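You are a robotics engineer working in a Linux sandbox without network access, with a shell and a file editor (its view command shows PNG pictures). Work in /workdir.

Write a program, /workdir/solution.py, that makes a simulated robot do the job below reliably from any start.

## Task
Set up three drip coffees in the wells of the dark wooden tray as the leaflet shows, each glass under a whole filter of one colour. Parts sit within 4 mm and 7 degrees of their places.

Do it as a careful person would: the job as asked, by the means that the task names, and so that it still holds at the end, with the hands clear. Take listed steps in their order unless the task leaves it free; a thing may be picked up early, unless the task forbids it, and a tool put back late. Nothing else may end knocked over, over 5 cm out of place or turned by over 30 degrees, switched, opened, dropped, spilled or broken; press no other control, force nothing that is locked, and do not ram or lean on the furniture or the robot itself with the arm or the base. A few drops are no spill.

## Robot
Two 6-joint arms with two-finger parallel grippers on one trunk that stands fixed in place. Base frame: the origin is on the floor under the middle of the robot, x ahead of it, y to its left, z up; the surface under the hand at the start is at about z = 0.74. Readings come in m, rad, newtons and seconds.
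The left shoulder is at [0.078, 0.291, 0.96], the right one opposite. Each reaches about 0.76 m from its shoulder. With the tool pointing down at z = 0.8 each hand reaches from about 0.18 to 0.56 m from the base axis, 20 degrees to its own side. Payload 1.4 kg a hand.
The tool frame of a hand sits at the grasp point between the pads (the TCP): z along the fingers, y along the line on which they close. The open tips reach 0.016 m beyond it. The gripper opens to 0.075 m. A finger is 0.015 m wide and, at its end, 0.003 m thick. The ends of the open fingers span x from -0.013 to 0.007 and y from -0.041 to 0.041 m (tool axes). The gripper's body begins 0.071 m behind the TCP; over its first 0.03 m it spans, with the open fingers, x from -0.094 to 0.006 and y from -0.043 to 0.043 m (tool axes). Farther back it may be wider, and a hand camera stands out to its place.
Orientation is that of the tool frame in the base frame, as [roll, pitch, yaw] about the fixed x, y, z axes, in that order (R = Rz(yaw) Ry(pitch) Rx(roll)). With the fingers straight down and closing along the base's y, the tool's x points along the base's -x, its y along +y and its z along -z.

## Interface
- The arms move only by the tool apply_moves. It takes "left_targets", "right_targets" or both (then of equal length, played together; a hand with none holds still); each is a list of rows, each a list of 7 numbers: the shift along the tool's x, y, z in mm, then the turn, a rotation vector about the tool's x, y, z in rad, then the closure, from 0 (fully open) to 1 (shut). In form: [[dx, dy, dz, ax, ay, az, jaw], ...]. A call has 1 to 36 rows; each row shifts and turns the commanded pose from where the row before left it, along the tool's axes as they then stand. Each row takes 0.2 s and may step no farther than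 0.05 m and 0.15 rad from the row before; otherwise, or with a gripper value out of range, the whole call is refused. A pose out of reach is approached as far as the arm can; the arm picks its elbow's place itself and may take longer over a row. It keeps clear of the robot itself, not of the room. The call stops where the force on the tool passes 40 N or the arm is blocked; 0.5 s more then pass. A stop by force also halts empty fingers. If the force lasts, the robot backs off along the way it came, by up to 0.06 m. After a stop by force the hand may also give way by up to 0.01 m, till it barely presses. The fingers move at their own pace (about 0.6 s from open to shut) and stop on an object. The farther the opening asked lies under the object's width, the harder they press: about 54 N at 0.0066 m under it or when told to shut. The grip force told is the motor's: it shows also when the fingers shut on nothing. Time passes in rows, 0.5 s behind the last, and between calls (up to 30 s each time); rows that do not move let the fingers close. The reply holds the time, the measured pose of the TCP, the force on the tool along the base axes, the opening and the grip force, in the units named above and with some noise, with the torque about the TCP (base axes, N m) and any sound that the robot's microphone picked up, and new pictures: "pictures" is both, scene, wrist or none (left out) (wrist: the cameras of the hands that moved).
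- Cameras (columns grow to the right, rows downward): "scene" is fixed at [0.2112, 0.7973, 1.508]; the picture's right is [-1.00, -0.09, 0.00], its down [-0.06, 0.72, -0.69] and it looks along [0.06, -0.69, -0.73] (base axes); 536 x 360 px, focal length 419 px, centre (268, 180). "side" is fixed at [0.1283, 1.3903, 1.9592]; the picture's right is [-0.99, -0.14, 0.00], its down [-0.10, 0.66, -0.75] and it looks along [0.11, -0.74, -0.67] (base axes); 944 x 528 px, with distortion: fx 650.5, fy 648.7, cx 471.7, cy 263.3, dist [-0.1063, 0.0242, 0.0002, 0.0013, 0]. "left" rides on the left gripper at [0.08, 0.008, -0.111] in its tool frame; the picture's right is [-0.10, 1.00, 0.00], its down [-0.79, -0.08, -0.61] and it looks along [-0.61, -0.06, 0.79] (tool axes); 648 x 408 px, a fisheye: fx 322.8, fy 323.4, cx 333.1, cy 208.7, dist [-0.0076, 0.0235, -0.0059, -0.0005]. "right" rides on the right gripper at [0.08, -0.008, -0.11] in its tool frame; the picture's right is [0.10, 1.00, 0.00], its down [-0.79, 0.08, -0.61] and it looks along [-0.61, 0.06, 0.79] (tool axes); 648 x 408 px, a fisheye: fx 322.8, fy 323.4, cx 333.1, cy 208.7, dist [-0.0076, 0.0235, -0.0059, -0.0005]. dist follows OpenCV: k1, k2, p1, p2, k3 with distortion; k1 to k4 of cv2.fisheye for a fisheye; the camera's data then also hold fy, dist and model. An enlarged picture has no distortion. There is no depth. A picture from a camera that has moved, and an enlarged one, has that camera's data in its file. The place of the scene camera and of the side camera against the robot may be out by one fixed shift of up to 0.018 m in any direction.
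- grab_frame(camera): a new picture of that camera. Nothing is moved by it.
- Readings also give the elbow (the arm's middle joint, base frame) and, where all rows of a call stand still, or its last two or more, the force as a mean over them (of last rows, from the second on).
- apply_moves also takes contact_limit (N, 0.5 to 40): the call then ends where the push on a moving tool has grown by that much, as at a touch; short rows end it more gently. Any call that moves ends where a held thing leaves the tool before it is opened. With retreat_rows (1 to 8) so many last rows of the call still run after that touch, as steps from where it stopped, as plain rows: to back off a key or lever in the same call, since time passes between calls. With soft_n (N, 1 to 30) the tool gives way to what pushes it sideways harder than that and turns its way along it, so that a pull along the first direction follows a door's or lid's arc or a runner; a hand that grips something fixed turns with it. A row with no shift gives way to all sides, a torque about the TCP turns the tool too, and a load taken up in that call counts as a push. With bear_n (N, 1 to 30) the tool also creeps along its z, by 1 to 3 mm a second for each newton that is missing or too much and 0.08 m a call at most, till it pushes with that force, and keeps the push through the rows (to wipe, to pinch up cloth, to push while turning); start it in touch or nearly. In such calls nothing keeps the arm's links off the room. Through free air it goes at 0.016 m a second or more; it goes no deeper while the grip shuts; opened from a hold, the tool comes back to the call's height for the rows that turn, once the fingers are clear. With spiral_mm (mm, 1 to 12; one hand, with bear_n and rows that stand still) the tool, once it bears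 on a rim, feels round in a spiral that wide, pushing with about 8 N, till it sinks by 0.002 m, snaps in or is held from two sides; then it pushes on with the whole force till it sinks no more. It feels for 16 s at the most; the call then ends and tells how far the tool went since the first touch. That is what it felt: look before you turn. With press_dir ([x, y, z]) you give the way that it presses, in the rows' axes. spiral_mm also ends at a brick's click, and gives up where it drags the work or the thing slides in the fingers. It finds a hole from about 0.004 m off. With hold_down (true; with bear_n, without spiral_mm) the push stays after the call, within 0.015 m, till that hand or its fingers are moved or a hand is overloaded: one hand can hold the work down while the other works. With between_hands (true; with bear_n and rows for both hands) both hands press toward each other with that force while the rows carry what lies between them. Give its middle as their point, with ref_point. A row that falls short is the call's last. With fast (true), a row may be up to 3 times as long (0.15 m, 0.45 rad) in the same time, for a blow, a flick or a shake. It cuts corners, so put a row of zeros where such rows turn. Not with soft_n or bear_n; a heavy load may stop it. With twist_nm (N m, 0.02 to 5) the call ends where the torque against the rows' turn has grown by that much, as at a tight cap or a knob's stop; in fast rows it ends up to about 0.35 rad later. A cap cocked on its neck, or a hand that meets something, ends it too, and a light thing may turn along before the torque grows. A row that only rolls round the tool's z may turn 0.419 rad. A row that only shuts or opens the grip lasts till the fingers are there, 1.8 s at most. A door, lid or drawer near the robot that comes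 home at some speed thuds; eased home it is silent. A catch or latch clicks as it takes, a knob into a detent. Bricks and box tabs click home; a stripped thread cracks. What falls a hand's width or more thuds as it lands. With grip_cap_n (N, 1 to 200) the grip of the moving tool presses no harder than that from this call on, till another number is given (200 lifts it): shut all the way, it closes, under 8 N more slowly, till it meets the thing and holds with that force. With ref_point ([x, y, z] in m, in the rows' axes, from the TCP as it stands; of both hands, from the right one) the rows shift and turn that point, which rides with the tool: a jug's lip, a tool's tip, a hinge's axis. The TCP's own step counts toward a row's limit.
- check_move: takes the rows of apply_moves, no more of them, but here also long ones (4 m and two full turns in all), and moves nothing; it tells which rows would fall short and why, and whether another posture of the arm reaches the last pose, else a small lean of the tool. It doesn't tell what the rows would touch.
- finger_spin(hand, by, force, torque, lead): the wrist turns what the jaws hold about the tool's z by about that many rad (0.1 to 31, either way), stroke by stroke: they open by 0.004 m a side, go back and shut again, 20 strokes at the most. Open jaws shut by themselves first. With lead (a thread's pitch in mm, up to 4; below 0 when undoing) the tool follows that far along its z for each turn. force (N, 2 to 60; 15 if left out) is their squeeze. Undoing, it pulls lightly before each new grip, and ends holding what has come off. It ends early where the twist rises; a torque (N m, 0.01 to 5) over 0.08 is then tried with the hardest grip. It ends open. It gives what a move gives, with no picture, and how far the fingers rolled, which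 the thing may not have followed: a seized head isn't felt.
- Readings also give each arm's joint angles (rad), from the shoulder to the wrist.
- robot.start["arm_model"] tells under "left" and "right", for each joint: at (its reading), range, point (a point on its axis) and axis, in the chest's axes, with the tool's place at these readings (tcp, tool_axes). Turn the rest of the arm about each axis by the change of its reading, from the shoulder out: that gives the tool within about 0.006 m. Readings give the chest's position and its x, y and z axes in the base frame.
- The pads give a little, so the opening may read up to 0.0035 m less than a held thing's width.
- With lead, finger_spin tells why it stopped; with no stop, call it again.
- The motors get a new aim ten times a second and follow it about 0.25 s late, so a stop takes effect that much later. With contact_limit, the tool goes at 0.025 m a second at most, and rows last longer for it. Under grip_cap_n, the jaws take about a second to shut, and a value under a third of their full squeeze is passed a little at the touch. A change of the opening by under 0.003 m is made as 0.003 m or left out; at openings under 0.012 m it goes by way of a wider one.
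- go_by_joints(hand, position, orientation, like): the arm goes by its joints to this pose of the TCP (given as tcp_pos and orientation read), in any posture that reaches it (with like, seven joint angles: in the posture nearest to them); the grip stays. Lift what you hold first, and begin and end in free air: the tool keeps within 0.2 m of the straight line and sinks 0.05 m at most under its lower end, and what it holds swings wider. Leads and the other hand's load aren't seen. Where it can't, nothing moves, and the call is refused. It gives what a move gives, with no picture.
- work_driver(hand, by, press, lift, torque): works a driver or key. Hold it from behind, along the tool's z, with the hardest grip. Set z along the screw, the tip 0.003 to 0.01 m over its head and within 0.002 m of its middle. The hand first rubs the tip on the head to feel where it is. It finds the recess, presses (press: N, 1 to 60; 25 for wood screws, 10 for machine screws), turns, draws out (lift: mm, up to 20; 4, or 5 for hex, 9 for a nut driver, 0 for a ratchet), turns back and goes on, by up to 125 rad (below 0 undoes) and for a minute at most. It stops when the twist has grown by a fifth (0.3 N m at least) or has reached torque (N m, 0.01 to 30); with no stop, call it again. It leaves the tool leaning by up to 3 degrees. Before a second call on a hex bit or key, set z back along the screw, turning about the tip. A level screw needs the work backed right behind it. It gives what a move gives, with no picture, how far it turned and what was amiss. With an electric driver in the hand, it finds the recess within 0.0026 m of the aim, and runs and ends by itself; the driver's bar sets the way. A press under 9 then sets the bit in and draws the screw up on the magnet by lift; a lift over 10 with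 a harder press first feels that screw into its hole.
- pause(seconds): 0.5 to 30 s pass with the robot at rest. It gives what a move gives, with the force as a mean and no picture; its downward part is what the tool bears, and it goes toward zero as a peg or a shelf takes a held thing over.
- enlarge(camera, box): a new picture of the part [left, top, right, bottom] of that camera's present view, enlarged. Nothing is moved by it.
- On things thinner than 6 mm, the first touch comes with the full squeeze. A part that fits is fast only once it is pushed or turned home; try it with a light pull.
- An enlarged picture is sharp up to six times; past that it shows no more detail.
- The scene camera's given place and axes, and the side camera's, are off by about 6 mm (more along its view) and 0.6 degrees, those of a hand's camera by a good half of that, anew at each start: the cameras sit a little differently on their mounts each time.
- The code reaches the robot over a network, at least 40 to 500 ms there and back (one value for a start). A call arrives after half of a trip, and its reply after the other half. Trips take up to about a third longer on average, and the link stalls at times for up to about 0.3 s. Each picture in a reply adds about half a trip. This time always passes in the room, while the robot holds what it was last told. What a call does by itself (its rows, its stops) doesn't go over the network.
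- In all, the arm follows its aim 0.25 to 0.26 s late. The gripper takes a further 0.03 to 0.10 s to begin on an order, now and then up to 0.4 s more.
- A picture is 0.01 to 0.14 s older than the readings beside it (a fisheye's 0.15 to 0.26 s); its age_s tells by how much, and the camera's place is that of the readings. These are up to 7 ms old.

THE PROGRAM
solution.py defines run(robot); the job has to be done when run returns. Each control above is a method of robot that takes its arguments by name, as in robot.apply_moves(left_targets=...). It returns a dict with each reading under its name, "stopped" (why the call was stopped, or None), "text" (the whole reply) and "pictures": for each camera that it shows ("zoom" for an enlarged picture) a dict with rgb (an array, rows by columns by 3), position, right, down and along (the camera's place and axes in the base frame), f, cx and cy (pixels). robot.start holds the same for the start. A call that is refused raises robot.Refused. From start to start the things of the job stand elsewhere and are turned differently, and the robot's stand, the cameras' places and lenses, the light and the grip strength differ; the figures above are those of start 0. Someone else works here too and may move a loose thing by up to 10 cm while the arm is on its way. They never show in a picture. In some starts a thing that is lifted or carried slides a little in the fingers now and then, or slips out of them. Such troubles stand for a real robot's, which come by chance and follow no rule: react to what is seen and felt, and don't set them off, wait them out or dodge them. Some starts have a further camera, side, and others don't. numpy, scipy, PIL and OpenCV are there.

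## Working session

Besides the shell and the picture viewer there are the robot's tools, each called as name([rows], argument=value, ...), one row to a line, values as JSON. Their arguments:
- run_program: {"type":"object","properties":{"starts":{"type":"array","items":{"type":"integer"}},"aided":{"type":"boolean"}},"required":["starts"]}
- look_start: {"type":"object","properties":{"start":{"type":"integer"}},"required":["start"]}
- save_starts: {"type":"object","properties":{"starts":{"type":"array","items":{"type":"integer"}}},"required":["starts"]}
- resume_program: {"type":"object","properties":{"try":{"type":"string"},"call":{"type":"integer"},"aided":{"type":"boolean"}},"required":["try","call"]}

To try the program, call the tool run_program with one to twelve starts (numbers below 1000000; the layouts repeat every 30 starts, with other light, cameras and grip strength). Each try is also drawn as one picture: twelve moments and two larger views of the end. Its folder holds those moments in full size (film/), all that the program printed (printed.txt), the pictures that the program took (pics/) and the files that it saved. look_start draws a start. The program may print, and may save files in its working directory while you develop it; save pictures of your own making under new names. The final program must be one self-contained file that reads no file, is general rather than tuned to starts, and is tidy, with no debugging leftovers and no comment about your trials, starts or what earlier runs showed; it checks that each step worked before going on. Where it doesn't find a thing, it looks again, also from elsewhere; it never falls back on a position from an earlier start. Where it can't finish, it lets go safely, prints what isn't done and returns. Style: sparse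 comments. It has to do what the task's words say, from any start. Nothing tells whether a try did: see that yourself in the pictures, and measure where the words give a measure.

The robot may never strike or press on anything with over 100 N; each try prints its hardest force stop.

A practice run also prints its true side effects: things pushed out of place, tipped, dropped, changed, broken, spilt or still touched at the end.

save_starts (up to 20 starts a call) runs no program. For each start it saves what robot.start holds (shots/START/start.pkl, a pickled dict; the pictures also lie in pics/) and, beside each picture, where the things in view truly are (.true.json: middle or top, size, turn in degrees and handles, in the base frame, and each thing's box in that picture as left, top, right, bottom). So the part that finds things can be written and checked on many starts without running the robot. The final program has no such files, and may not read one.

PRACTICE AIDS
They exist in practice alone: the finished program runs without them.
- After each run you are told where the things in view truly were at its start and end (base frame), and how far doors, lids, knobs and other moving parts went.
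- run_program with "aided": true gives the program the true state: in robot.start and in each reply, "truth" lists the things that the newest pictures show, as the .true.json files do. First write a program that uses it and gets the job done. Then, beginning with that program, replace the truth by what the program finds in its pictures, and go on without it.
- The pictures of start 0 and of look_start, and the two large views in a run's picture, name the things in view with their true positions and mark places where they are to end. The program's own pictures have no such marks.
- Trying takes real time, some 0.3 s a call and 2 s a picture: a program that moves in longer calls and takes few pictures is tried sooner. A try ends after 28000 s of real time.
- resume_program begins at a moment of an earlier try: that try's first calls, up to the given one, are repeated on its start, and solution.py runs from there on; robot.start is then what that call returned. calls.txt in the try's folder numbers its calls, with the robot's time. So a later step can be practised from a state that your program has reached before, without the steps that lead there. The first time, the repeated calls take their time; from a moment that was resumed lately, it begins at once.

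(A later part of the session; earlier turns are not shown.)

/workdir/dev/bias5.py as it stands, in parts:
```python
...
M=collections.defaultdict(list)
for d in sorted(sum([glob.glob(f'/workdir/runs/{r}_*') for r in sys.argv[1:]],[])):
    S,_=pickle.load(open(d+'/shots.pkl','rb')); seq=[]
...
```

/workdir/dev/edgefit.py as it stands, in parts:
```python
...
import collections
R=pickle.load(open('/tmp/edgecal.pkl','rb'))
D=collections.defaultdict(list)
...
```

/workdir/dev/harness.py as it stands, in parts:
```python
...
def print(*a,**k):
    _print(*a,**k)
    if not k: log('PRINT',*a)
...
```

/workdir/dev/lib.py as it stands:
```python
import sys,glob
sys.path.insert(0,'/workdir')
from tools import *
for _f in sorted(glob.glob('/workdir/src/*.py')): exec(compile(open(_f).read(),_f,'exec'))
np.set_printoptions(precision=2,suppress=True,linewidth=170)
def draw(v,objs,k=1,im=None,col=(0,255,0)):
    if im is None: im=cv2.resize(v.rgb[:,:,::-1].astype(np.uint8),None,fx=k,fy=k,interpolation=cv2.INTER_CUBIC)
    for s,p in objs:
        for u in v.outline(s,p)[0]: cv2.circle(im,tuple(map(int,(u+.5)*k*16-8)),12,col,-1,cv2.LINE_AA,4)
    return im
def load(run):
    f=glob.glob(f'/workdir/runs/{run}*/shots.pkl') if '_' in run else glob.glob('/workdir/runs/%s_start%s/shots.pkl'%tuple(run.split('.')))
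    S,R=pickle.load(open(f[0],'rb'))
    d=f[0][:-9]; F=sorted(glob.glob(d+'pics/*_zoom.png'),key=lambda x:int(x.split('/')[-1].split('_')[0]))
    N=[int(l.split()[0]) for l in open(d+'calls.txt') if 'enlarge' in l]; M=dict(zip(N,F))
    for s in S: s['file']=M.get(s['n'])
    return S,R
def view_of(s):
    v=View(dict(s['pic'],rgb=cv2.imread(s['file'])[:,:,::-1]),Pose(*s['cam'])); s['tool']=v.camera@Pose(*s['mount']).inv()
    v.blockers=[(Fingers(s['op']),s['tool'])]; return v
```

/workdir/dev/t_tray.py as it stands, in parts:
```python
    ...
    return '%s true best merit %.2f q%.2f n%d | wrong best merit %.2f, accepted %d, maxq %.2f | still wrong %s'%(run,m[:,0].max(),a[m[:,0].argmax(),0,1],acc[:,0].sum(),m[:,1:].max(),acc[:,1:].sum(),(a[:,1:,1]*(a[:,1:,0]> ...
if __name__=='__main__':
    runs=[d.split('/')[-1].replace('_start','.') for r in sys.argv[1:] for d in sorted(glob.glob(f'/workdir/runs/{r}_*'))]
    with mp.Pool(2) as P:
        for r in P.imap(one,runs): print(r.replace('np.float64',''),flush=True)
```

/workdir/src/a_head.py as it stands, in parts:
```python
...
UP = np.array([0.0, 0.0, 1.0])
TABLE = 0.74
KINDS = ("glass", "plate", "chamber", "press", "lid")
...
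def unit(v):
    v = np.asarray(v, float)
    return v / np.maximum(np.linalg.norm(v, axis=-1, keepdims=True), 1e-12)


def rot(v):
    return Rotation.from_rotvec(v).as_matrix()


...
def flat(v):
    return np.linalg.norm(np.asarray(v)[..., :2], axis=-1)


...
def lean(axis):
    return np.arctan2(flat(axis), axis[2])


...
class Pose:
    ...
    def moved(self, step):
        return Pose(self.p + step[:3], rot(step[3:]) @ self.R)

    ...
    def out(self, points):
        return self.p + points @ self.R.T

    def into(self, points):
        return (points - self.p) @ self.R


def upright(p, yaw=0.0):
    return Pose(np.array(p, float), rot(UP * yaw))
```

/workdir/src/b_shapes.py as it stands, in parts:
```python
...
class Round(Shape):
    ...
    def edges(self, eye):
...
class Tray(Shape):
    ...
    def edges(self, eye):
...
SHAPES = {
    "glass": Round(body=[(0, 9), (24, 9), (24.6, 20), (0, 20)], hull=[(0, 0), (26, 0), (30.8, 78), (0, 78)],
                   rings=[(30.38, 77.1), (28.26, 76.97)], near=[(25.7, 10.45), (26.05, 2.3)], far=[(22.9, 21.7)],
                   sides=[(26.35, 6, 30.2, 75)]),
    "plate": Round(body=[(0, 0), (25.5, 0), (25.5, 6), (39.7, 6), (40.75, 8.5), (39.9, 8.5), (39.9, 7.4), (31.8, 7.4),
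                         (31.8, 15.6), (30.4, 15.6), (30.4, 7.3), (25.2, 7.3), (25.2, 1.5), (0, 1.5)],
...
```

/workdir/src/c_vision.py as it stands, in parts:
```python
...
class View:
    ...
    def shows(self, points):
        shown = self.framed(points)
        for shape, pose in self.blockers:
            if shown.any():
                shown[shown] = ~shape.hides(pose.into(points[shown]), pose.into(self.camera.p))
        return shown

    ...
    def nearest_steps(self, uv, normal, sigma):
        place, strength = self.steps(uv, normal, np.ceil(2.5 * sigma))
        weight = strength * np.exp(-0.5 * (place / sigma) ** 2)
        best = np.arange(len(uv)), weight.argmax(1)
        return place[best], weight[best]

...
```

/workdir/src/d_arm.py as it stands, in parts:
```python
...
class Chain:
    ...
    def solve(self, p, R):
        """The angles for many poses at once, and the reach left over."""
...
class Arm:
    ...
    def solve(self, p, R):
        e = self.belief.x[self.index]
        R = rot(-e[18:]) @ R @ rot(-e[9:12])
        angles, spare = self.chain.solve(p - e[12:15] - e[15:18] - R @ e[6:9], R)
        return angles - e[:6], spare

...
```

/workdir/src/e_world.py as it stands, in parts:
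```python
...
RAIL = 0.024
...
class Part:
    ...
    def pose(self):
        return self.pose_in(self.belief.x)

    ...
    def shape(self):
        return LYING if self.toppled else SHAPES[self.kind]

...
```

```bash
cd /workdir/dev && cat > edgecal.py <<'E'
from lib import *
import multiprocessing as mp, collections
cv2.setNumThreads(1)
Z=dict(glass=.751,plate=.823,chamber=.8306,press=.8526,lid=.8804,tray=.74)
HALF=dict(glass=.039,plate=.008,chamber=.028,press=.0165,lid=.014)
def outline(v,shape,pose):
    eye=pose.into(v.camera.p); local,along=shape.edges(eye); sh=v.shows(pose.out(local)); local,along=local[sh],along[sh]
    uv,normal,motion,_=v.outline(shape,pose); return local,along,eye,uv,normal,motion
def one(s):
    v=view_of(s); base=list(v.blockers)+[(Stand,upright([0,0,0]))]; objs=[]; offs=[]
    for k,c,p,R,ok,slot in s['parts']:
        T=[t for t in s['truth'] if t['name'].split()[-1]==k]
        if not T or R[2,2]<.9999: continue
        t=min(T,key=lambda t:flat(np.array(t['centre'])-p))
        if flat(np.array(t['centre'])-p)>.014 or t.get('tilt',0)>0: continue
        z=Z[k] if slot is not None or k=='tray' else round((p[2]-TABLE)/RAIL)*RAIL+TABLE
        q=np.r_[t['centre'][:2],z]; objs.append([k,slot,Pose(q,R),ok,False]); 
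        if ok: offs.append(p-q)
    if len(offs)<2: return None
    if s['load']:
        k=s['load'][0]; held=s['tool']@Pose(*s['load'][2:]); T=[t for t in s['truth'] if t['name'].split()[-1]==k]
        t=min(T,key=lambda t:np.linalg.norm(np.array(t['centre'])-held.p)) if T else None
        if t and flat(np.array(t['centre'])-held.p)<.014 and t['tilt']<2 and lean(held.R[:,2])<.03: objs.append([k,-1,Pose(np.array(t['centre'])-held.R[:,2]*HALF[k],held.R),True,True])
        else: base.append((SHAPES[k],held))
    off=np.mean(offs,0)
    for o in objs: o[2].p=o[2].p+off
    use=[o for o in objs if o[3]]; n=len(use); c0=v.camera.p.copy(); x=np.zeros(6+6*n)
    prior=np.r_[[.005]*3,[.02]*3,np.concatenate([[.0003,.0003,.0003,.015,.015,.005] if o[4] else [.0003,.0003,.0001,.0005,.0005,.005] for o in use])]
    P0=[o[2] for o in use]
    for sigma in (7,5,3.5,2.5,2,1.5,1.5):
        G=Pose(c0+x[:3]-rot(x[3:6])@c0,rot(x[3:6]))
        for i,o in enumerate(use): o[2]=G@P0[i].moved(x[6+6*i:12+6*i])
        rows=[]
        for i,o in enumerate(use):
            v.blockers=base+[(SHAPES[q[0]],q[2]) for q in objs if q is not o and flat(q[2].p-o[2].p)<.25]
            local,along,eye,uv,normal,motion=outline(v,SHAPES[o[0]],o[2])
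            if len(uv)<5: continue
            gap,w=v.nearest_steps(uv,normal,sigma); J=np.zeros((len(uv),len(x)))
            J[:,:3]=motion[:,:3]; J[:,3:6]=np.cross(o[2].out(local)-c0,motion[:,:3]); J[:,6+6*i:12+6*i]=motion
            rad=unit(local*[1,1,0]); dr=(motion[:,:3]*(rad@o[2].R.T)).sum(1); dz=motion[:,2]
            cs=(rad[:,:2]*unit((eye-local)*[1,1,0])[:,:2]).sum(1)
            keys=[(o[0],)+(('all',) if o[0]=='tray' else ('side',round(flat(l)*1e3)//10 if o[0]!='press' else round(flat(l)*1e3)) if abs(a[2])>.5 else (round(flat(l)*1e3,2),round(l[2]*1e3,2))) for l,a,c in zip(local,along,cs)]
            rows.append((J,gap,w*(1 if o[4] or flat(o[2].p-s['tool'].p)<.03 or o[0]=='tray' else .3),dr,dz,keys))
        if not rows: return None
        J,gap,w,dr,dz=(np.concatenate([r[k] for r in rows]) for k in range(5)); keys=sum([r[5] for r in rows],[])
        W=w/2.0**2; A=J.T@(J*W[:,None])+np.diag(prior**-2); step=np.linalg.solve(A,J.T@(W*gap)-x/prior**2); xl=x.copy(); x=x+step
    if w.mean()<.3: return None
    h=unit(np.cross(s['tool'].R[:,1],UP)); st={'held' if o[4] else o[0]:(x[6+6*i:9+6*i]@h*1e3,x[8+6*i]*1e3) for i,o in enumerate(use) if o[0]=='tray' or o[1] is not None and flat(o[2].p-s['tool'].p)<.03}
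    return dict(st=st,J=J,gap=gap,W=W,dr=dr*1e-3,dz=dz*1e-3,keys=keys,x=xl,prior=prior,pitch=np.degrees(x[3:6]@v.camera.R[:,0]),top=max((KINDS.index(o[0]) for o in use if o[1] is not None and not o[4]),default=-1),load=s['load'] and s['load'][0])
if __name__=='__main__':
    S=[]
    for d in sorted(sum([glob.glob(f'/workdir/runs/{r}_*') for r in sys.argv[1:]],[])):
        S+=[s for s in load(d.split('/')[-1].replace('_start','.'))[0] if s['pic']['f']>600 and s['truth'] and s['file'] and sum(p[4] for p in s['parts'])>=2 and s['load']]
    print(len(S)); 
    with mp.Pool(2) as P: R=[r for r in P.imap(one,S,8) if r]
    pickle.dump(R,open('/tmp/edgecal.pkl','wb')); print(len(R))
E
time python3 edgecal.py 025 032 && python3 edgefit.py | sed 's/np.float64//g' | grep -v "^top"
```

```text
1217
1217
(-1, 'glass', 'held') 83 [-0.02  0.05] [0.14 0.13]
(-1, 'glass', 'tray') 101 [ 0.03 -0.  ] [0.11 0.01]
(0, 'plate', 'glass') 252 [0.06 0.  ] [0.18 0.02]
(0, 'plate', 'held') 260 [-0.01  0.08] [0.15 0.18]
(0, 'plate', 'tray') 254 [-0.03 -0.01] [0.13 0.01]
(1, 'chamber', 'held') 224 [ 0.01 -0.19] [0.24 0.25]
(1, 'chamber', 'plate') 232 [0.02 0.03] [0.23 0.04]
(1, 'chamber', 'tray') 205 [ 0.01 -0.  ] [0.12 0.01]
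(2, 'lid', 'chamber') 218 [-0.02  0.  ] [0.25 0.02]
(2, 'lid', 'held') 223 [-0.25 -0.18] [0.18 0.22]
(2, 'lid', 'plate') 223 [0.32 0.02] [0.34 0.03]
(2, 'lid', 'tray') 44 [-0.06 -0.01] [0.13 0.01]
(2, 'press', 'chamber') 308 [-0.   -0.01] [0.26 0.03]
(2, 'press', 'held') 262 [-0.15 -0.12] [0.21 0.19]
(2, 'press', 'plate') 285 [0.18 0.03] [0.32 0.03]
(2, 'press', 'tray') 147 [-0.   -0.01] [0.14 0.01]
(4, 'lid', 'chamber') 28 [-0.14 -0.  ] [0.3  0.02]
(4, 'lid', 'held') 30 [-0.34 -0.16] [0.11 0.14]
(4, 'lid', 'plate') 30 [0.57 0.04] [0.38 0.02]
('chamber', 'side', 2) 33529 w0.71 dr 0.02 dz 0.00 (0.00 0.10)
('chamber', (26.67), (56.11)) 50030 w0.75 dr 0.00 dz 0.02 (0.00 0.02)
('chamber', (27.71), (1.95)) 21078 w0.72 dr 0.06 dz 0.14 (0.01 0.02)
('chamber', (29.48), (56.1)) 52069 w0.66 dr 0.05 dz 0.05 (0.00 0.02)
('glass', 'side', 2) 20945 w0.65 dr -0.00 dz 0.00 (0.01 0.10)
('glass', 'side', 3) 2746 w0.66 dr 0.06 dz 0.00 (0.01 0.10)
('glass', (22.9), (21.7)) 11490 w0.55 dr 0.00 dz 0.00 (0.02 0.03)
('glass', (25.7), (10.45)) 12197 w0.52 dr 0.13 dz 0.18 (0.02 0.04)
('glass', (26.05), (2.3)) 4891 w0.79 dr 0.02 dz 0.07 (0.02 0.04)
('glass', (28.26), (76.97)) 13896 w0.70 dr -0.01 dz 0.05 (0.01 0.02)
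('glass', (30.38), (77.1)) 14163 w0.75 dr 0.04 dz 0.05 (0.01 0.02)
('lid', 'side', 0) 1210 w0.28 dr 0.01 dz 0.00 (0.04 0.10)
('lid', (30.6), (6.05)) 12547 w0.45 dr 0.11 dz -0.41 (0.01 0.03)
('lid', (30.95), (7.6)) 26582 w0.56 dr 0.09 dz -0.21 (0.01 0.02)
('lid', (6.2), (27.95)) 5097 w0.45 dr -0.10 dz -0.02 (0.01 0.02)
('plate', (25.03), (8.0)) 11237 w0.76 dr 0.02 dz 0.06 (0.01 0.02)
('plate', (30.2), (16.2)) 19304 w0.77 dr 0.11 dz -0.14 (0.01 0.02)
('plate', (31.88), (15.85)) 38570 w0.61 dr -0.00 dz 0.13 (0.01 0.02)
('plate', (39.72), (9.05)) 26428 w0.67 dr 0.03 dz 0.13 (0.01 0.02)
('plate', (39.8), (5.85)) 27927 w0.66 dr -0.06 dz 0.08 (0.01 0.02)
('plate', (40.86), (8.75)) 83837 w0.69 dr 0.03 dz 0.24 (0.00 0.02)
('press', 'side', 3) 3503 w0.71 dr 0.03 dz 0.00 (0.01 0.10)
('press', 'side', 6) 602 w0.28 dr 0.03 dz 0.00 (0.05 0.10)
('press', (23.7), (4.2)) 6424 w0.57 dr -0.18 dz 0.13 (0.02 0.03)
('press', (24.35), (0.93)) 6567 w0.73 dr 0.10 dz -0.24 (0.02 0.03)
('press', (24.48), (3.95)) 14692 w0.62 dr 0.06 dz -0.18 (0.01 0.03)
('press', (5.48), (32.85)) 3424 w0.57 dr -0.07 dz -0.08 (0.01 0.03)
real	2m27.484s
user	4m43.550s
sys	0m4.245s
```

```bash
cd /workdir; ls; ls dev src; wc -l src/*.py; cat src/b_shapes.py
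```

```text
build.sh
dev
log.txt
pics
runs
shots
solution.py
src
start0
tools.py
v
dev:
ba0.pkl
ba0.py
ba1.py
ba2.pkl
ba2.py
ba3.py
beam.py
beam2.py
bias.py
bias2.py
bias3.py
bias4.py
bias5.py
bird.py
brief.sh
cal1.pkl
cal1.py
cal2.py
cal3.py
chk.py
chk2.py
chk3.py
close.py
col.py
crops.py
desc.py
ed.py
edgecal.py
edgefit.py
feat.pkl
feat.py
feat2.py
feat3.py
fin0.py
fin1.py
fing.pkl
gauge.pkl
gauge.py
harness.py
kin0.py
lib.py
lying.py
m_tmp.py
moved.py
nud.py
prof.py
recal.py
rows.py
show.py
stair.py
t1.py
t_det.py
t_plan.py
t_reach.py
t_scan.py
t_survey.out
t_survey.py
t_top.py
t_tray.py
t_why.py
vis0.py
world_of.py
x_check.py
x_check2.py
x_desc.py
x_drag.py
x_reach.py
x_short.py
x_stair.py
x_topple.py

src:
a_head.py
b_shapes.py
c_vision.py
d_arm.py
e_world.py
f_plan.py
g_job.py
  102 src/a_head.py
  172 src/b_shapes.py
  235 src/c_vision.py
  253 src/d_arm.py
  293 src/e_world.py
  275 src/f_plan.py
  429 src/g_job.py
 1759 total


# ---------------------------------------------------------------- shapes

def ring(radius, z, count):
    a = np.linspace(0, 2 * np.pi, count, endpoint=False)
    return np.c_[radius * np.cos(a), radius * np.sin(a), z + 0 * a], np.c_[-np.sin(a), np.cos(a), 0 * a]


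def line(a, b, step=2.5 * MM):
    count = int(np.linalg.norm(b - a) / step) + 1
    return a + np.outer((np.arange(count) + 0.5) / count, b - a), np.tile(unit(b - a), (count, 1))


def join(pieces):
    return tuple(np.vstack(column) for column in zip(*pieces))


def behind_turned(profile, points, eye):
    """Which points a body of revolution hides from the eye."""
    length = np.linalg.norm(eye - points, axis=1, keepdims=True)
    ray = (eye - points) / length
    r0, z0 = profile[:-1].T
    dr, dz = np.diff(profile, axis=0).T
    dz = np.where(np.abs(dz) < 1e-5, 1e-5, dz)
    at, rate = r0 + dr / dz * (points[:, 2:] - z0), dr / dz * ray[:, 2:]
    a = (ray[:, :2] ** 2).sum(1, keepdims=True) - rate ** 2
    b = (points[:, :2] * ray[:, :2]).sum(1, keepdims=True) - at * rate
    disc = b * b - a * ((points[:, :2] ** 2).sum(1, keepdims=True) - at ** 2)
    hit = False
    for sign in (1, -1):
        t = (sign * np.sqrt(np.maximum(disc, 0)) - b) / a
        u = (points[:, 2:] + t * ray[:, 2:] - z0) / dz
        hit = hit | ((disc > 0) & (t > 0.25 * MM) & (t < length) & (u >= 0) & (u <= 1)).any(1)
    return hit


class Shape:
    least = 0.2  # the share of its outline that it takes to fit it
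    plain = 1.0  # how plainly its edges show


class Round(Shape):
    """A turned part, in mm as (radius, height): its section, and the edges that show in a picture."""

    def __init__(self, body, rings, near=(), far=(), sides=(), hull=None, plain=1.0):
        self.body, self.hull = np.array(body) * MM, np.array(hull or body) * MM
        self.rings, self.sides = np.array([*rings, *near, *far]) * MM, np.array(sides) * MM
        self.halves = [0] * len(rings) + [1] * len(near) + [-1] * len(far)
        self.radius, self.height = self.hull.max(0)
        self.middle, self.plain = UP * self.height / 2, plain

    def edges(self, eye):
        pieces = []
        for (r, z), half in zip(self.rings, self.halves):
            points, along = ring(r, z, max(16, int(r * 2400)))
            kept = half * (points[:, :2] * unit(eye - points)[:, :2]).sum(1) >= abs(half) * 0.1 * r
            pieces.append((points[kept], along[kept]))
        for r0, z0, r1, z1 in self.sides:
            cosine = (r0 + (r1 - r0) / (z1 - z0) * (eye[2] - z0)) / max(flat(eye), 1e-6)
            for sign in (1, -1) if abs(cosine) < 0.95 else ():
                a = np.arctan2(eye[1], eye[0]) + sign * np.arccos(cosine)
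                out = np.array([np.cos(a), np.sin(a), 0])
                pieces.append(line(out * r0 + UP * z0, out * r1 + UP * z1))
        points, along = join(pieces)
        shown = ~behind_turned(self.body, points, eye)
        return points[shown], along[shown]

    def hides(self, points, eye):
        return behind_turned(self.hull, points, eye)

    def cage(self, wider=0.0, deeper=0.0):
        return np.vstack([ring(self.radius + wider, z, 12)[0] for z in (-deeper, self.height)])


class Tray(Shape):
    half = np.array([180, 55]) * MM
    height, floor, pitch, well, corner = np.array([18, 11, 115, 27.3, 12]) * MM
    radius, least = 0.19, 0.08

    def edges(self, eye):
        circle, along = ring(1.0, 0.0, 64)
        top = UP * self.height
        pieces = [(circle * self.well + top + [k * self.pitch, 0, 0], along) for k in (-1, 0, 1)]
        (a, b), c = self.half, self.corner
        for sign in (1, -1):
            pieces.append(line(top + [c - a, sign * b, 0], top + [a - c, sign * b, 0], 5 * MM))
            pieces.append(line(top + [sign * a, c - b, 0], top + [sign * a, b - c, 0]))
        return join(pieces)

    def hides(self, points, eye):
        at = points + (eye - points) * ((self.height - points[:, 2:]) / (eye[2] - points[:, 2:]))
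        in_well = np.hypot((at[:, 0] + self.pitch / 2) % self.pitch - self.pitch / 2, at[:, 1]) < self.well
        return (points[:, 2] < self.height) & (np.abs(at[:, :2]) < self.half).all(1) & ~in_well


class Stand:
    """The beam that carries the arms."""
    front, side, top = 0.165, 0.44, 0.865

    @classmethod
    def distance(cls, points):
        return outside(points[..., 0] - cls.front, np.abs(points[..., 1]) - cls.side, points[..., 2] - cls.top)

    @classmethod
    def hides(cls, points, eye):
        share = np.clip((cls.top - 0.001 - points[:, 2:]) / (eye[..., 2:] - points[:, 2:] + 1e-9), 0, 1)
        return cls.distance(points + (eye - points) * share) < 0


class Fingers(Shape):
    """Both fingers in the tool frame; y is counted outward from the pad."""
    outer = np.array([(6.5, 0.6, 16), (6.5, 2.0, 16), (6.65, 2.9, 15), (6.8, 7.6, -11.6), (7.0, 22.25, -47)]) * MM
    inner = np.array([(6.0, 0.15, 16), (-4.15, 0.05, 15.75), (-16.75, 0.05, 2), (-45.45, 1.95, -30)]) * MM

    def __init__(self, opening):
        self.gap = np.array([0, opening / 2, 0])

    def edges(self, eye):
        pieces = []
        for side in (1, -1):
            faces_eye = self.gap[1] - side * eye[1] > 8 * MM
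            for path in (self.outer, self.inner) if faces_eye else (self.outer,):
                path = (path + self.gap) * [1, side, 1]
                pieces += [line(a, b, 0.8 * MM) for a, b in zip(path, path[1:])]
        return join(pieces)

    def hides(self, points, eye):
        ray, margin = points - eye, 1.2 * MM
        t = (self.outer[0, 0] - eye[0]) / ray[:, 0]
        _, y, z = (eye + ray * t[:, None]).T
        out, crosses = np.abs(y) - self.gap[1], (t > 0) & (t < 1)
        thick = np.interp(z, np.array([-55, -11.6, 16]) * MM, np.array([26, 7.6, 2.9]) * MM)
        hit = crosses & ((z < -58 * MM) | (z < 16 * MM + margin) & (out > -margin) & (out < thick + margin))
        for side in (1, -1):
            t = (side * (self.gap[1] - margin) - eye[1]) / (ray[:, 1] + 1e-9)
            x, _, z = (eye + ray * t[:, None]).T
            hit |= (t > 0) & (t < 1) & (z < 16 * MM + margin) & (x < 7 * MM) & (x > 0.87 * z - 20 * MM)
        return hit


SHAPES = {
    "glass": Round(body=[(0, 9), (24, 9), (24.6, 20), (0, 20)], hull=[(0, 0), (26, 0), (30.8, 78), (0, 78)],
                   rings=[(30.38, 77.1), (28.26, 76.97)], near=[(25.7, 10.45), (26.05, 2.3)], far=[(22.9, 21.7)],
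                   sides=[(26.35, 6, 30.2, 75)]),
    "plate": Round(body=[(0, 0), (25.5, 0), (25.5, 6), (39.7, 6), (40.75, 8.5), (39.9, 8.5), (39.9, 7.4), (31.8, 7.4),
                         (31.8, 15.6), (30.4, 15.6), (30.4, 7.3), (25.2, 7.3), (25.2, 1.5), (0, 1.5)],
                   rings=[(40.86, 8.75)], near=[(39.8, 5.85), (31.88, 15.85)],
                   far=[(39.72, 9.05), (30.2, 16.2), (25.03, 8)]),
    "chamber": Round(body=[(0, 0), (26, 0), (27.5, 2.3), (27.5, 53.5), (29.45, 53.5), (29.45, 56), (26.7, 56),
                           (26.7, 22), (0, 22)],
                     rings=[(26.67, 56.11), (29.48, 56.1), (27.71, 1.95)], sides=[(27.76, 5, 27.76, 52)]),
    "press": Round(body=[(0, 0), (24.3, 0.9), (24.4, 3.9), (23.6, 3.9), (23.6, 1.8), (2.8, 1.8), (2.8, 19), (5.7, 21),
                         (5.4, 32.7), (0, 32.7)],
                   rings=[(24.48, 3.95), (5.48, 32.85)], near=[(24.35, 0.93)], far=[(23.7, 4.2)],
                   sides=[(5.8, 22, 5.8, 31), (2.9, 5, 2.9, 18)]),
    "lid": Round(body=[(0, 0), (25, 0), (25, 6), (30.5, 6), (30.9, 7.5), (5, 12), (5, 15.5), (7.2, 17.5),
                       (7.1, 26.5), (6, 27.9), (0, 27.9)],
                 rings=[(30.95, 7.6), (6.2, 27.95)], near=[(30.6, 6.05)], sides=[(7.28, 18, 7.28, 26)]),
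    "tray": Tray(),
}
LYING = Round(body=[(0, 9), (24, 9), (24.6, 20), (0, 20)], hull=[(0, 0), (26, 0), (30.8, 78), (0, 78)],
              rings=[(30.3, 77.3), (24.4, 20.3)], near=[(24.3, 9.3), (26, 1)], sides=[(26.3, 6, 30.6, 76)],
              plain=0.8)  # how a glass shows on its side
LYING_LEAN = 1.51


def post(kind, pose):
    """The upright cylinder round a part, as x, y, radius and top."""
    hull = pose.out(np.vstack([ring(r, z, 8)[0] for r, z in SHAPES[kind].hull]))
    middle = (hull.min(0) + hull.max(0)) / 2
    return [*middle[:2], flat(hull - middle).max(), hull[:, 2].max()]
```

```bash
cd /workdir; cat src/g_job.py
```

```text
# ---------------------------------------------------------------- the job

SURVEY = [(0.9, 0.36, 0.1), (0.35, 0.26, -0.25), (0.0, 0.36, 0.1), (0.25, 0.45, 0.45), (-0.45, 0.45, 0.45),
          (-0.9, 0.37, 0.1), (-0.7, 0.27, -0.25)]  # outward swing, radius and tilt
GRIP_DOUBTS = [(0.0015, 0.03), (0.004, 0.12), (0.008, 0.3)]  # in place and turn


class Job:
    TRIES, PLACINGS = 10, 8

    def __init__(self, robot):
        self.belief = Belief()
        self.arms = [Arm(robot, name, self.belief) for name in ("left", "right")]
        self.world, self.planner = World(self.belief), None
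        self.move, self.placings = None, 0
        self.upset, self.unchecked = False, []

    # -- getting about

    @staticmethod
    def perch(arm, swing, radius, tilt):
        heading = arm.side * swing
        return Pose(np.r_[arm.chain.base[:2] + radius * rot(UP * heading)[:2, 0], 1.0], tool_rot(heading, tilt))

    @staticmethod
    def within_reach(arm, tool):
        out = arm.chain.outward(tool.p)
        for _ in range(6):
            tool = Pose(tool.p - out * max(SPARE - arm.solve(tool.p, tool.R)[1], 0), tool.R)
        return tool

    @staticmethod
    def off_robot(arm, tool, points, most):
        """Shifts a pose away from the robot's own body, if need be, and by this much at most."""
        away = unit(arm.chain.outward(tool.p) + [1, 0, 0])
        shifts = np.outer(np.linspace(0, min(most, 0.16), 25), away)
        room = np.minimum(berth(arm, arm.solve(tool.p + shifts, tool.R)[0]) + 0.012,
                          Stand.distance(tool.out(points) + shifts[:, None]).min(1))
        return Pose(tool.p + shifts[np.minimum(room, 0.028).argmax()], tool.R)

    def route(self, arm, start, goal, height):
        """Up, across at this height, and down."""
        turns = [rot(-UP * arm.chain.swing(end.p)) @ end.R for end in (start, goal)]
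        turn = rotvec(turns[1] @ turns[0].T)
        path = [start.raised(z - start.p[2]) for z in np.arange(start.p[2] + 0.02, height, 0.02)]
        count = int(max(flat(goal.p - start.p) / 0.025, np.linalg.norm(turn) / 0.1)) + 1
        for share in np.linspace(0, 1, count + 1):
            p = np.r_[(start.p + share * (goal.p - start.p))[:2], height]
            path.append(Pose(p, rot(UP * arm.chain.swing(p)) @ rot(share * turn) @ turns[0]))
        path += [goal.raised(z - goal.p[2]) for z in np.arange(goal.p[2], height, 0.02)[::-1]]
        return [self.within_reach(arm, tool) for tool in path]

    def glide(self, arm, goal):
        """Goes to a pose in free air, no higher than it takes to clear all things."""
        start = arm.tool
        points = np.vstack(hand_points(arm.opening))
        if arm.load:
            points = np.vstack([points, arm.grip.out(arm.load.shape.cage())])
        posts = self.planner.posts() if self.planner else np.array([[0.4, 0, 1, TABLE + 0.15]])
        lowest = max(start.p[2], goal.p[2])
        for height in lowest + np.arange(0, max(1.03 - lowest, 0.01), 0.015):
            path = self.route(arm, start, goal, height)
            leeway = np.array([min(np.linalg.norm(tool.p - end.p) for end in (start, goal)) for tool in path])
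            path = [self.off_robot(arm, tool, points, 0.7 * most) for tool, most in zip(path, leeway)]
            room = clearance(np.array([tool.out(points) for tool in path]), posts)
            if (room > np.minimum(0.024, 0.5 * leeway - 0.01)).all():
                break
        arm.follow(path)
        if arm.adrift:
            arm.anchor()

    def park(self, arm):
        if not arm.parked:
            self.glide(arm, self.perch(arm, *SURVEY[0]))
            arm.parked = True

    def travel(self, arm, goal):
        self.park(self.arms[arm is self.arms[0]])
        self.glide(arm, goal)

    def rise(self, arm, height, step=0.015):
        arm.straight(self.within_reach(arm, arm.tool.raised(height)), step)

    def lower(self, arm, goal, point, height, leeway):
        """Brings a point of the tool frame to this height over its goal, sinking only while it is in line."""
        target, level, stuck = goal.out(point), None, 0
        for _ in range(70):
            tool = arm.tool
            off = tool.out(point) - target
            left = off[2] - height
            in_line = flat(off) < leeway(off[2]) * (1 + 0.1 * stuck)
            if in_line and left < (0.0008 if stuck < 4 else 0.0025):
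                return True
            stuck = stuck + 1 if level is not None and off[2] > level - 0.0005 else 0
            if stuck == 0:
                level = off[2]
            if stuck > 12:
                return False
            sink = min(left, 0.0015 + 0.25 * left, 4 * leeway(off[2])) if in_line or left < 0 else 0.0
            turn = rotvec(goal.R @ tool.R.T)
            R = rot(turn * np.clip(np.linalg.norm(turn) / 0.03, 0.3, 1)) @ tool.R
            arm.nudge(point, Pose(target + UP * (off[2] - sink), R))
        return False

    # -- finding things

    def look_from(self, arm, goal):
        """Takes the camera to this pose, or as near to it as the arm gets."""
        try:
            self.travel(arm, goal)
        except Trouble:
            arm.anchor()

    def survey(self):
        shots = []
        for arm in self.arms:
            self.park(arm)
        for arm in self.arms:
            calibrated = False
            for stop in SURVEY:
                self.look_from(arm, self.perch(arm, *stop))
                calibrated = calibrated or arm.calibrate()
                shots.append(arm.shoot())
            if not calibrated:
                raise Trouble(f"the {arm.name} camera does not make out its fingers")
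        self.world.take_stock(shots)
        self.hunt(self.world.unsure())
        if not self.world.tray.standing:
            raise Trouble("the tray is not to be found")
        self.planner = Planner(self.world, self.arms)

    def go_over(self, spot, turn=0.0, arm=None):
        """Takes an arm, or the handier one, to where its camera has a spot in plain view."""
        arm = arm or min(self.arms, key=lambda arm: flat(spot - arm.chain.base) + 0.05 * arm.parked)
        tilt = np.interp(flat(spot - arm.chain.base), [0.15, 0.4, 0.7], [-0.3, 0.1, 0.5])
        heading = arm.chain.swing(spot) + turn
        back = rot(UP * heading)[:, 0] * (0.02 + (1.04 - spot[2]) * tilt)
        goal = Pose(np.r_[(spot - back)[:2], 0.97], tool_rot(heading, tilt))
        self.look_from(arm, self.off_robot(arm, goal, np.zeros((1, 3)), 0.16))
        return arm

    def hunt(self, parts):
        """Looks for these things, first about where they were and then all over the table."""
        spots = [part.pose.p if part.standing else part.last_seen for part in parts]
        spots = [np.r_[spot[:2], TABLE] for spot in spots if spot is not None]
        grid = [np.array([x, y, TABLE]) for y in np.linspace(0.5, -0.5, 5) for x in (0.27, 0.48, 0.68)]
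        if spots:
            grid.sort(key=lambda p: flat(p - spots[0]))
        for spot, turn in [(spot, turn) for turn in (0.0, 0.7, -0.7) for spot in spots] + [(p, 0.0) for p in grid]:
            if all(part.sure for part in parts):
                return
            shot = self.go_over(spot, turn).shoot()
            view, _ = self.world.digest(shot, search=True)
            for part in parts:
                if part.kind == "glass" and part.last_seen is not None and not part.sighted:
                    self.world.search_toppled(view, shot, part)
            for part, more in ((part, more) for part in parts for more in (-0.3, 0.4, 0.0)):
                if part.sighted and not part.sure:
                    self.world.digest(self.go_over(part.pose.p, turn + more).shoot(), search=True)
        for part in parts:
            part.standing = part.sighted

    def close_look(self, arm, part, pose, skip=None):
        """Takes in a near picture of what the hand holds and of a part's place."""
        around = arm.tool.into(pose.out(part.shape.cage(0.018, 0.02)))
        shot = arm.shoot(np.vstack([around, arm.grip.out(part.shape.cage(0.008))]) if arm.load else around)
        if arm.load:
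            self.check_grip(shot)
        return (shot, *self.world.digest(shot, skip=skip))

    def take_out(self, part):
        if part.slot is not None:
            self.planner.stacks[part.slot].remove(part)
        part.standing, part.slot, part.last_seen = False, None, part.pose.p

    def inspect(self, arm, part):
        """Looks whether the top part of a coffee sits in its place; if not, it no longer counts as set."""
        seat = self.planner.seat(part.slot, part.kind)
        for turn in (None, 0.5, -0.5):
            if arm is None or turn:
                arm = self.go_over(seat, turn or 0.0)
            shot, view, _ = self.close_look(arm, part, upright(seat), skip=part)
            fits = [self.world.track(view, shot, part, slack) for slack in ((0.0015, 0.03), (0.005, 0.15))]
            if not any(fits):
                continue
            fit = max(filter(None, fits), key=lambda fit: fit.quality + 0.04 * (fit is fits[0]))
            off, sight = fit.pose.p - seat, unit(seat - view.camera.p)
            if lean(fit.pose.R[:, 2]) < 0.06 and np.linalg.norm(off - 0.6 * sight * (off @ sight)) < 0.0035:
                if part.kind != "press":
                    self.world.absorb(view, shot, part, fit)
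                return True
            if turn and fit.quality > 0.5:
                self.take_out(part)
                part.lay(fit)
                return False
        self.take_out(part)
        return False

    # -- handling

    def check_grip(self, shot):
        """Measures how the part sits in the fingers."""
        arm = shot.arm
        if arm.empty:
            raise Trouble(f"the {arm.load} has left the fingers")
        view = View(shot.picture, None)
        self.world.aim_view(view, shot, arm.load, (arm.tool @ arm.grip).p)
        held, best = arm.tool @ arm.grip, None
        slid = [held.raised(-slide) for slide in (0.008, 0.016, -0.008)]
        swung = [arm.tool @ Pose(np.zeros(3), rot([0, turn, 0])) @ arm.grip
                 for turn in (-0.3, 0.3, -0.6, 0.6, -0.9, 0.9) if arm.load.toppled]
        guesses = [(held, doubt) for doubt in GRIP_DOUBTS] + [(pose, GRIP_DOUBTS[1]) for pose in slid + swung]
        for guess, doubt in guesses:
            if guess is not held and best and best.quality > 0.55:
                break
            fit = view.fit(arm.load.shape, guess, spread_about(arm.tool.p - guess.p, *doubt))
            if fit and fit.share > 0.2 and fit.quality > (best.quality + 0.03 if best else 0.42):
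                best = fit
        if best:
            arm.grip = arm.tool.inv() @ best.pose
        return best

    def pick(self, move):
        """Takes hold of the part, unless things are not where the plan has them."""
        arm, part, handling = move.arm, move.part, HANDLING[move.part.kind]

        def goal(height=0.0):
            tool = Pose(*grasp_at(part.kind, part.pose, move.pick, move.tilt))
            return self.within_reach(arm, tool.raised(height)) if height else tool

        top, above = post(part.kind, part.pose)[3] - tip_height(goal().p, goal().R), goal(0.025)
        blind = veiled(arm, part.kind, part.pose, above.p, above.R) > 0.3
        planned = {thing: thing.pose.p for thing in self.world.standing()}
        self.planner.tried.append((arm, part.pose.p, move.pick))
        arm.open_to(handling.opening)
        if blind:
            self.go_over(part.pose.p, arm=arm)
        else:
            self.travel(arm, goal(top + HOVER))
        part.loosen(0.002)
        seen = self.world.digest(arm.shoot(), search=True)[1]
        if any(flat(thing.pose.p - p) > 0.012 for thing, p in planned.items()):
            return
        if blind:
            if part not in seen:
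                self.take_out(part)
                return
            self.travel(arm, goal(top + HOVER))
        for height in (top + 0.015, top * 0.5 + 0.008):
            arm.straight(goal(height))
            part.loosen(0.001 * (not blind))
            if part not in self.close_look(arm, part, part.pose)[2] and not blind:
                self.take_out(part)
                self.rise(arm, top + HOVER - height)
                return
        if not self.lower(arm, goal(), np.zeros(3), 0.0, lambda height: 0.001 + 0.1 * max(height, 0)):
            raise Trouble(f"the fingers do not get down to the {part}")
        arm.open_to(0.0, grip_cap_n=35 if part.toppled else 20)
        self.take_out(part)
        if abs(arm.opening - handling.width) > 0.005:
            raise Trouble(f"the fingers have missed the {part}")
        arm.load, arm.grip = part, arm.tool.inv() @ part.pose
        arm.grip.p[1] -= arm.grip.out(UP * (handling.tips + handling.touch))[1]
        self.rise(arm, 0.02 + handling.depth * (part.pose.p[2] > TABLE + 0.05))
        self.check_grip(arm.shoot(arm.grip.out(part.shape.cage(0.012))))

    def draw_in(self, move):
        arm, part = move.arm, move.part

        def goal():
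            return Pose(part.pose.p + move.reach.p, move.reach.R)

        arm.open_to(0.0)
        self.travel(arm, goal().raised(HOVER))
        part.loosen(0.002)
        if part in self.world.digest(arm.shoot())[1]:
            arm.straight(goal().raised(0.015))
            if part in self.close_look(arm, part, part.pose)[2]:
                self.lower(arm, goal(), TIP, 0.002, lambda height: 0.002 + 0.1 * max(height, 0))
                back, pressed = -arm.chain.outward(part.pose.p), goal().raised(-0.009)
                arm.follow([Pose(pressed.p + back * way, pressed.R) for way in np.arange(0, DRAG, 0.004)], 0.005)
            self.rise(arm, 0.04)
            arm.anchor()
        part.put(arm.tool.out(TIP) * [1, 1, 0] + UP * TABLE, 0.02)
        self.take_out(part)

    def place(self, move):
        """Sets the held part into its coffee or onto the table; it keeps hold of one that does not go in."""
        arm, part, handling = move.arm, move.part, HANDLING[move.part.kind]
        bearer = None if move.slot is None else self.planner.bearer(move.slot, part.kind)
        depth = handling.depth if bearer else 0.0

        def seat():
            return self.planner.seat(move.slot, part.kind) if bearer else move.spot

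        def goal():
            R = tool_rot(move.place, move.tilt)
            R = levelled(R @ arm.grip.R[:, 2]) @ R
            return Pose(seat() - R @ arm.grip.p, R)

        def leeway(height):
            if not bearer:
                return 0.003
            return 0.0014 if height < depth - 0.002 else 0.0007 + 0.15 * max(height - depth - 0.002, 0)

        self.planner.tried.append((arm, seat(), move.place))
        self.travel(arm, goal().raised(depth + HOVER))
        if bearer:
            bearer.loosen(0.001)
        seen = self.close_look(arm, part, upright(seat()))[2]
        arm.straight(self.within_reach(arm, goal().raised(depth + 0.018)))
        seen += self.close_look(arm, part, upright(seat()))[2]
        if bearer and bearer not in seen:
            before = seat()
            if bearer not in self.world.digest(arm.shoot(), search=True)[1] or flat(seat() - before) > 0.008:
                raise Trouble(f"the {bearer} is not seen where it was")
        self.lower(arm, goal(), arm.grip.p, depth + 0.006, leeway)
        self.close_look(arm, part, upright(seat()))
        self.lower(arm, goal(), arm.grip.p, 0.0, leeway)
        self.close_look(arm, part, upright(seat()))
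        held = arm.tool @ arm.grip
        off = held.p - seat()
        down = off[2] < 0.003 and flat(off) < 0.0035 and lean(held.R[:, 2]) < 0.07 if bearer else off[2] < 0.008
        if not down and self.placings < self.PLACINGS:
            if not bearer:
                self.planner.shunned.append(move.spot)
            self.rise(arm, max(depth + 0.02 - off[2], 0.01), 0.008)
            return
        arm.open_to(handling.width + 0.013)
        arm.load = None
        part.put(seat(), 0.002)
        if bearer:
            part.slot = move.slot
            self.planner.stacks[move.slot].append(part)
        self.rise(arm, part.shape.height - handling.tips + 0.025, 0.008)
        if bearer:
            self.inspect(arm, part)

    def recover(self):
        """Gets the hands clear after trouble, and has the coffees looked over."""
        self.upset, self.unchecked = False, [0, 1, 2]
        for arm in self.arms:
            if arm.load:
                arm.open_to(0.0)
                if arm.empty:
                    arm.load.last_seen, arm.load = arm.tool.p, None
            if not arm.parked:
                if not arm.load:
                    arm.open_to(max(arm.opening + 0.012, 0.036))
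                with suppress(Trouble):
                    self.rise(arm, 0.035)
                arm.anchor()

    # -- the order of things

    def tasks(self):
        """The (part, slot) pairs of the lowest layer that is still to be done."""
        for level, kind in enumerate(KINDS):
            tasks = [(part, slot) for part in self.world.parts
                     if part.kind == kind and part.slot is None and part.tries < self.TRIES
                     for slot in self.planner.slots_for(part) if len(self.planner.stacks[slot]) == level]
            if tasks:
                return tasks
        return []

    def step(self):
        """Does the next thing that is due; False once there is none."""
        lost = [part for part in self.world.parts if not part.standing and part.tries < self.TRIES]
        if self.upset:
            self.recover()
        elif self.move and self.move.arm.load:
            self.placings += 1
            hopeful = self.placings < (2 if self.move.slot is None else 4)
            self.place(self.move if hopeful else self.planner.set_down(self.move))
        elif self.unchecked:
            stack = self.planner.stacks[self.unchecked[-1]]
            if not stack or self.inspect(None, stack[-1]):
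                self.unchecked.pop()
        elif lost:
            self.hunt(lost)
            for part in lost:
                part.tries += 0 if part.standing else 5
        elif self.tasks():
            tasks = self.tasks()
            self.move, self.placings = self.planner.choose(tasks), 0
            if self.move.part:
                self.move.part.tries += 1
                (self.draw_in if self.move.reach else self.pick)(self.move)
            else:
                self.move = None
                for part in {part for part, _ in tasks}:
                    part.tries += 4
                    self.take_out(part)
        elif self.move:
            self.move, self.unchecked = None, [0, 1, 2]
        else:
            return False
        return True

    def build(self):
        for _ in range(200):
            try:
                if not self.step():
                    return
            except Trouble as trouble:
                print("Trouble:", trouble)
                self.upset = True

    def finish(self):
        for arm in self.arms:
            with suppress(Trouble):
                if arm.load:
                    self.placings = self.PLACINGS
                    self.place(self.planner.set_down(self.move))
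                self.park(arm)
        undone = [str(part) for part in self.world.parts if part.slot is None]
        print("Not in place: " + ", ".join(undone) if undone else "The three coffees are set up.")


def run(robot):
    job = Job(robot)
    try:
        job.survey()
        job.build()
    except Trouble as trouble:
        print("Stopped:", trouble)
    job.finish()
```

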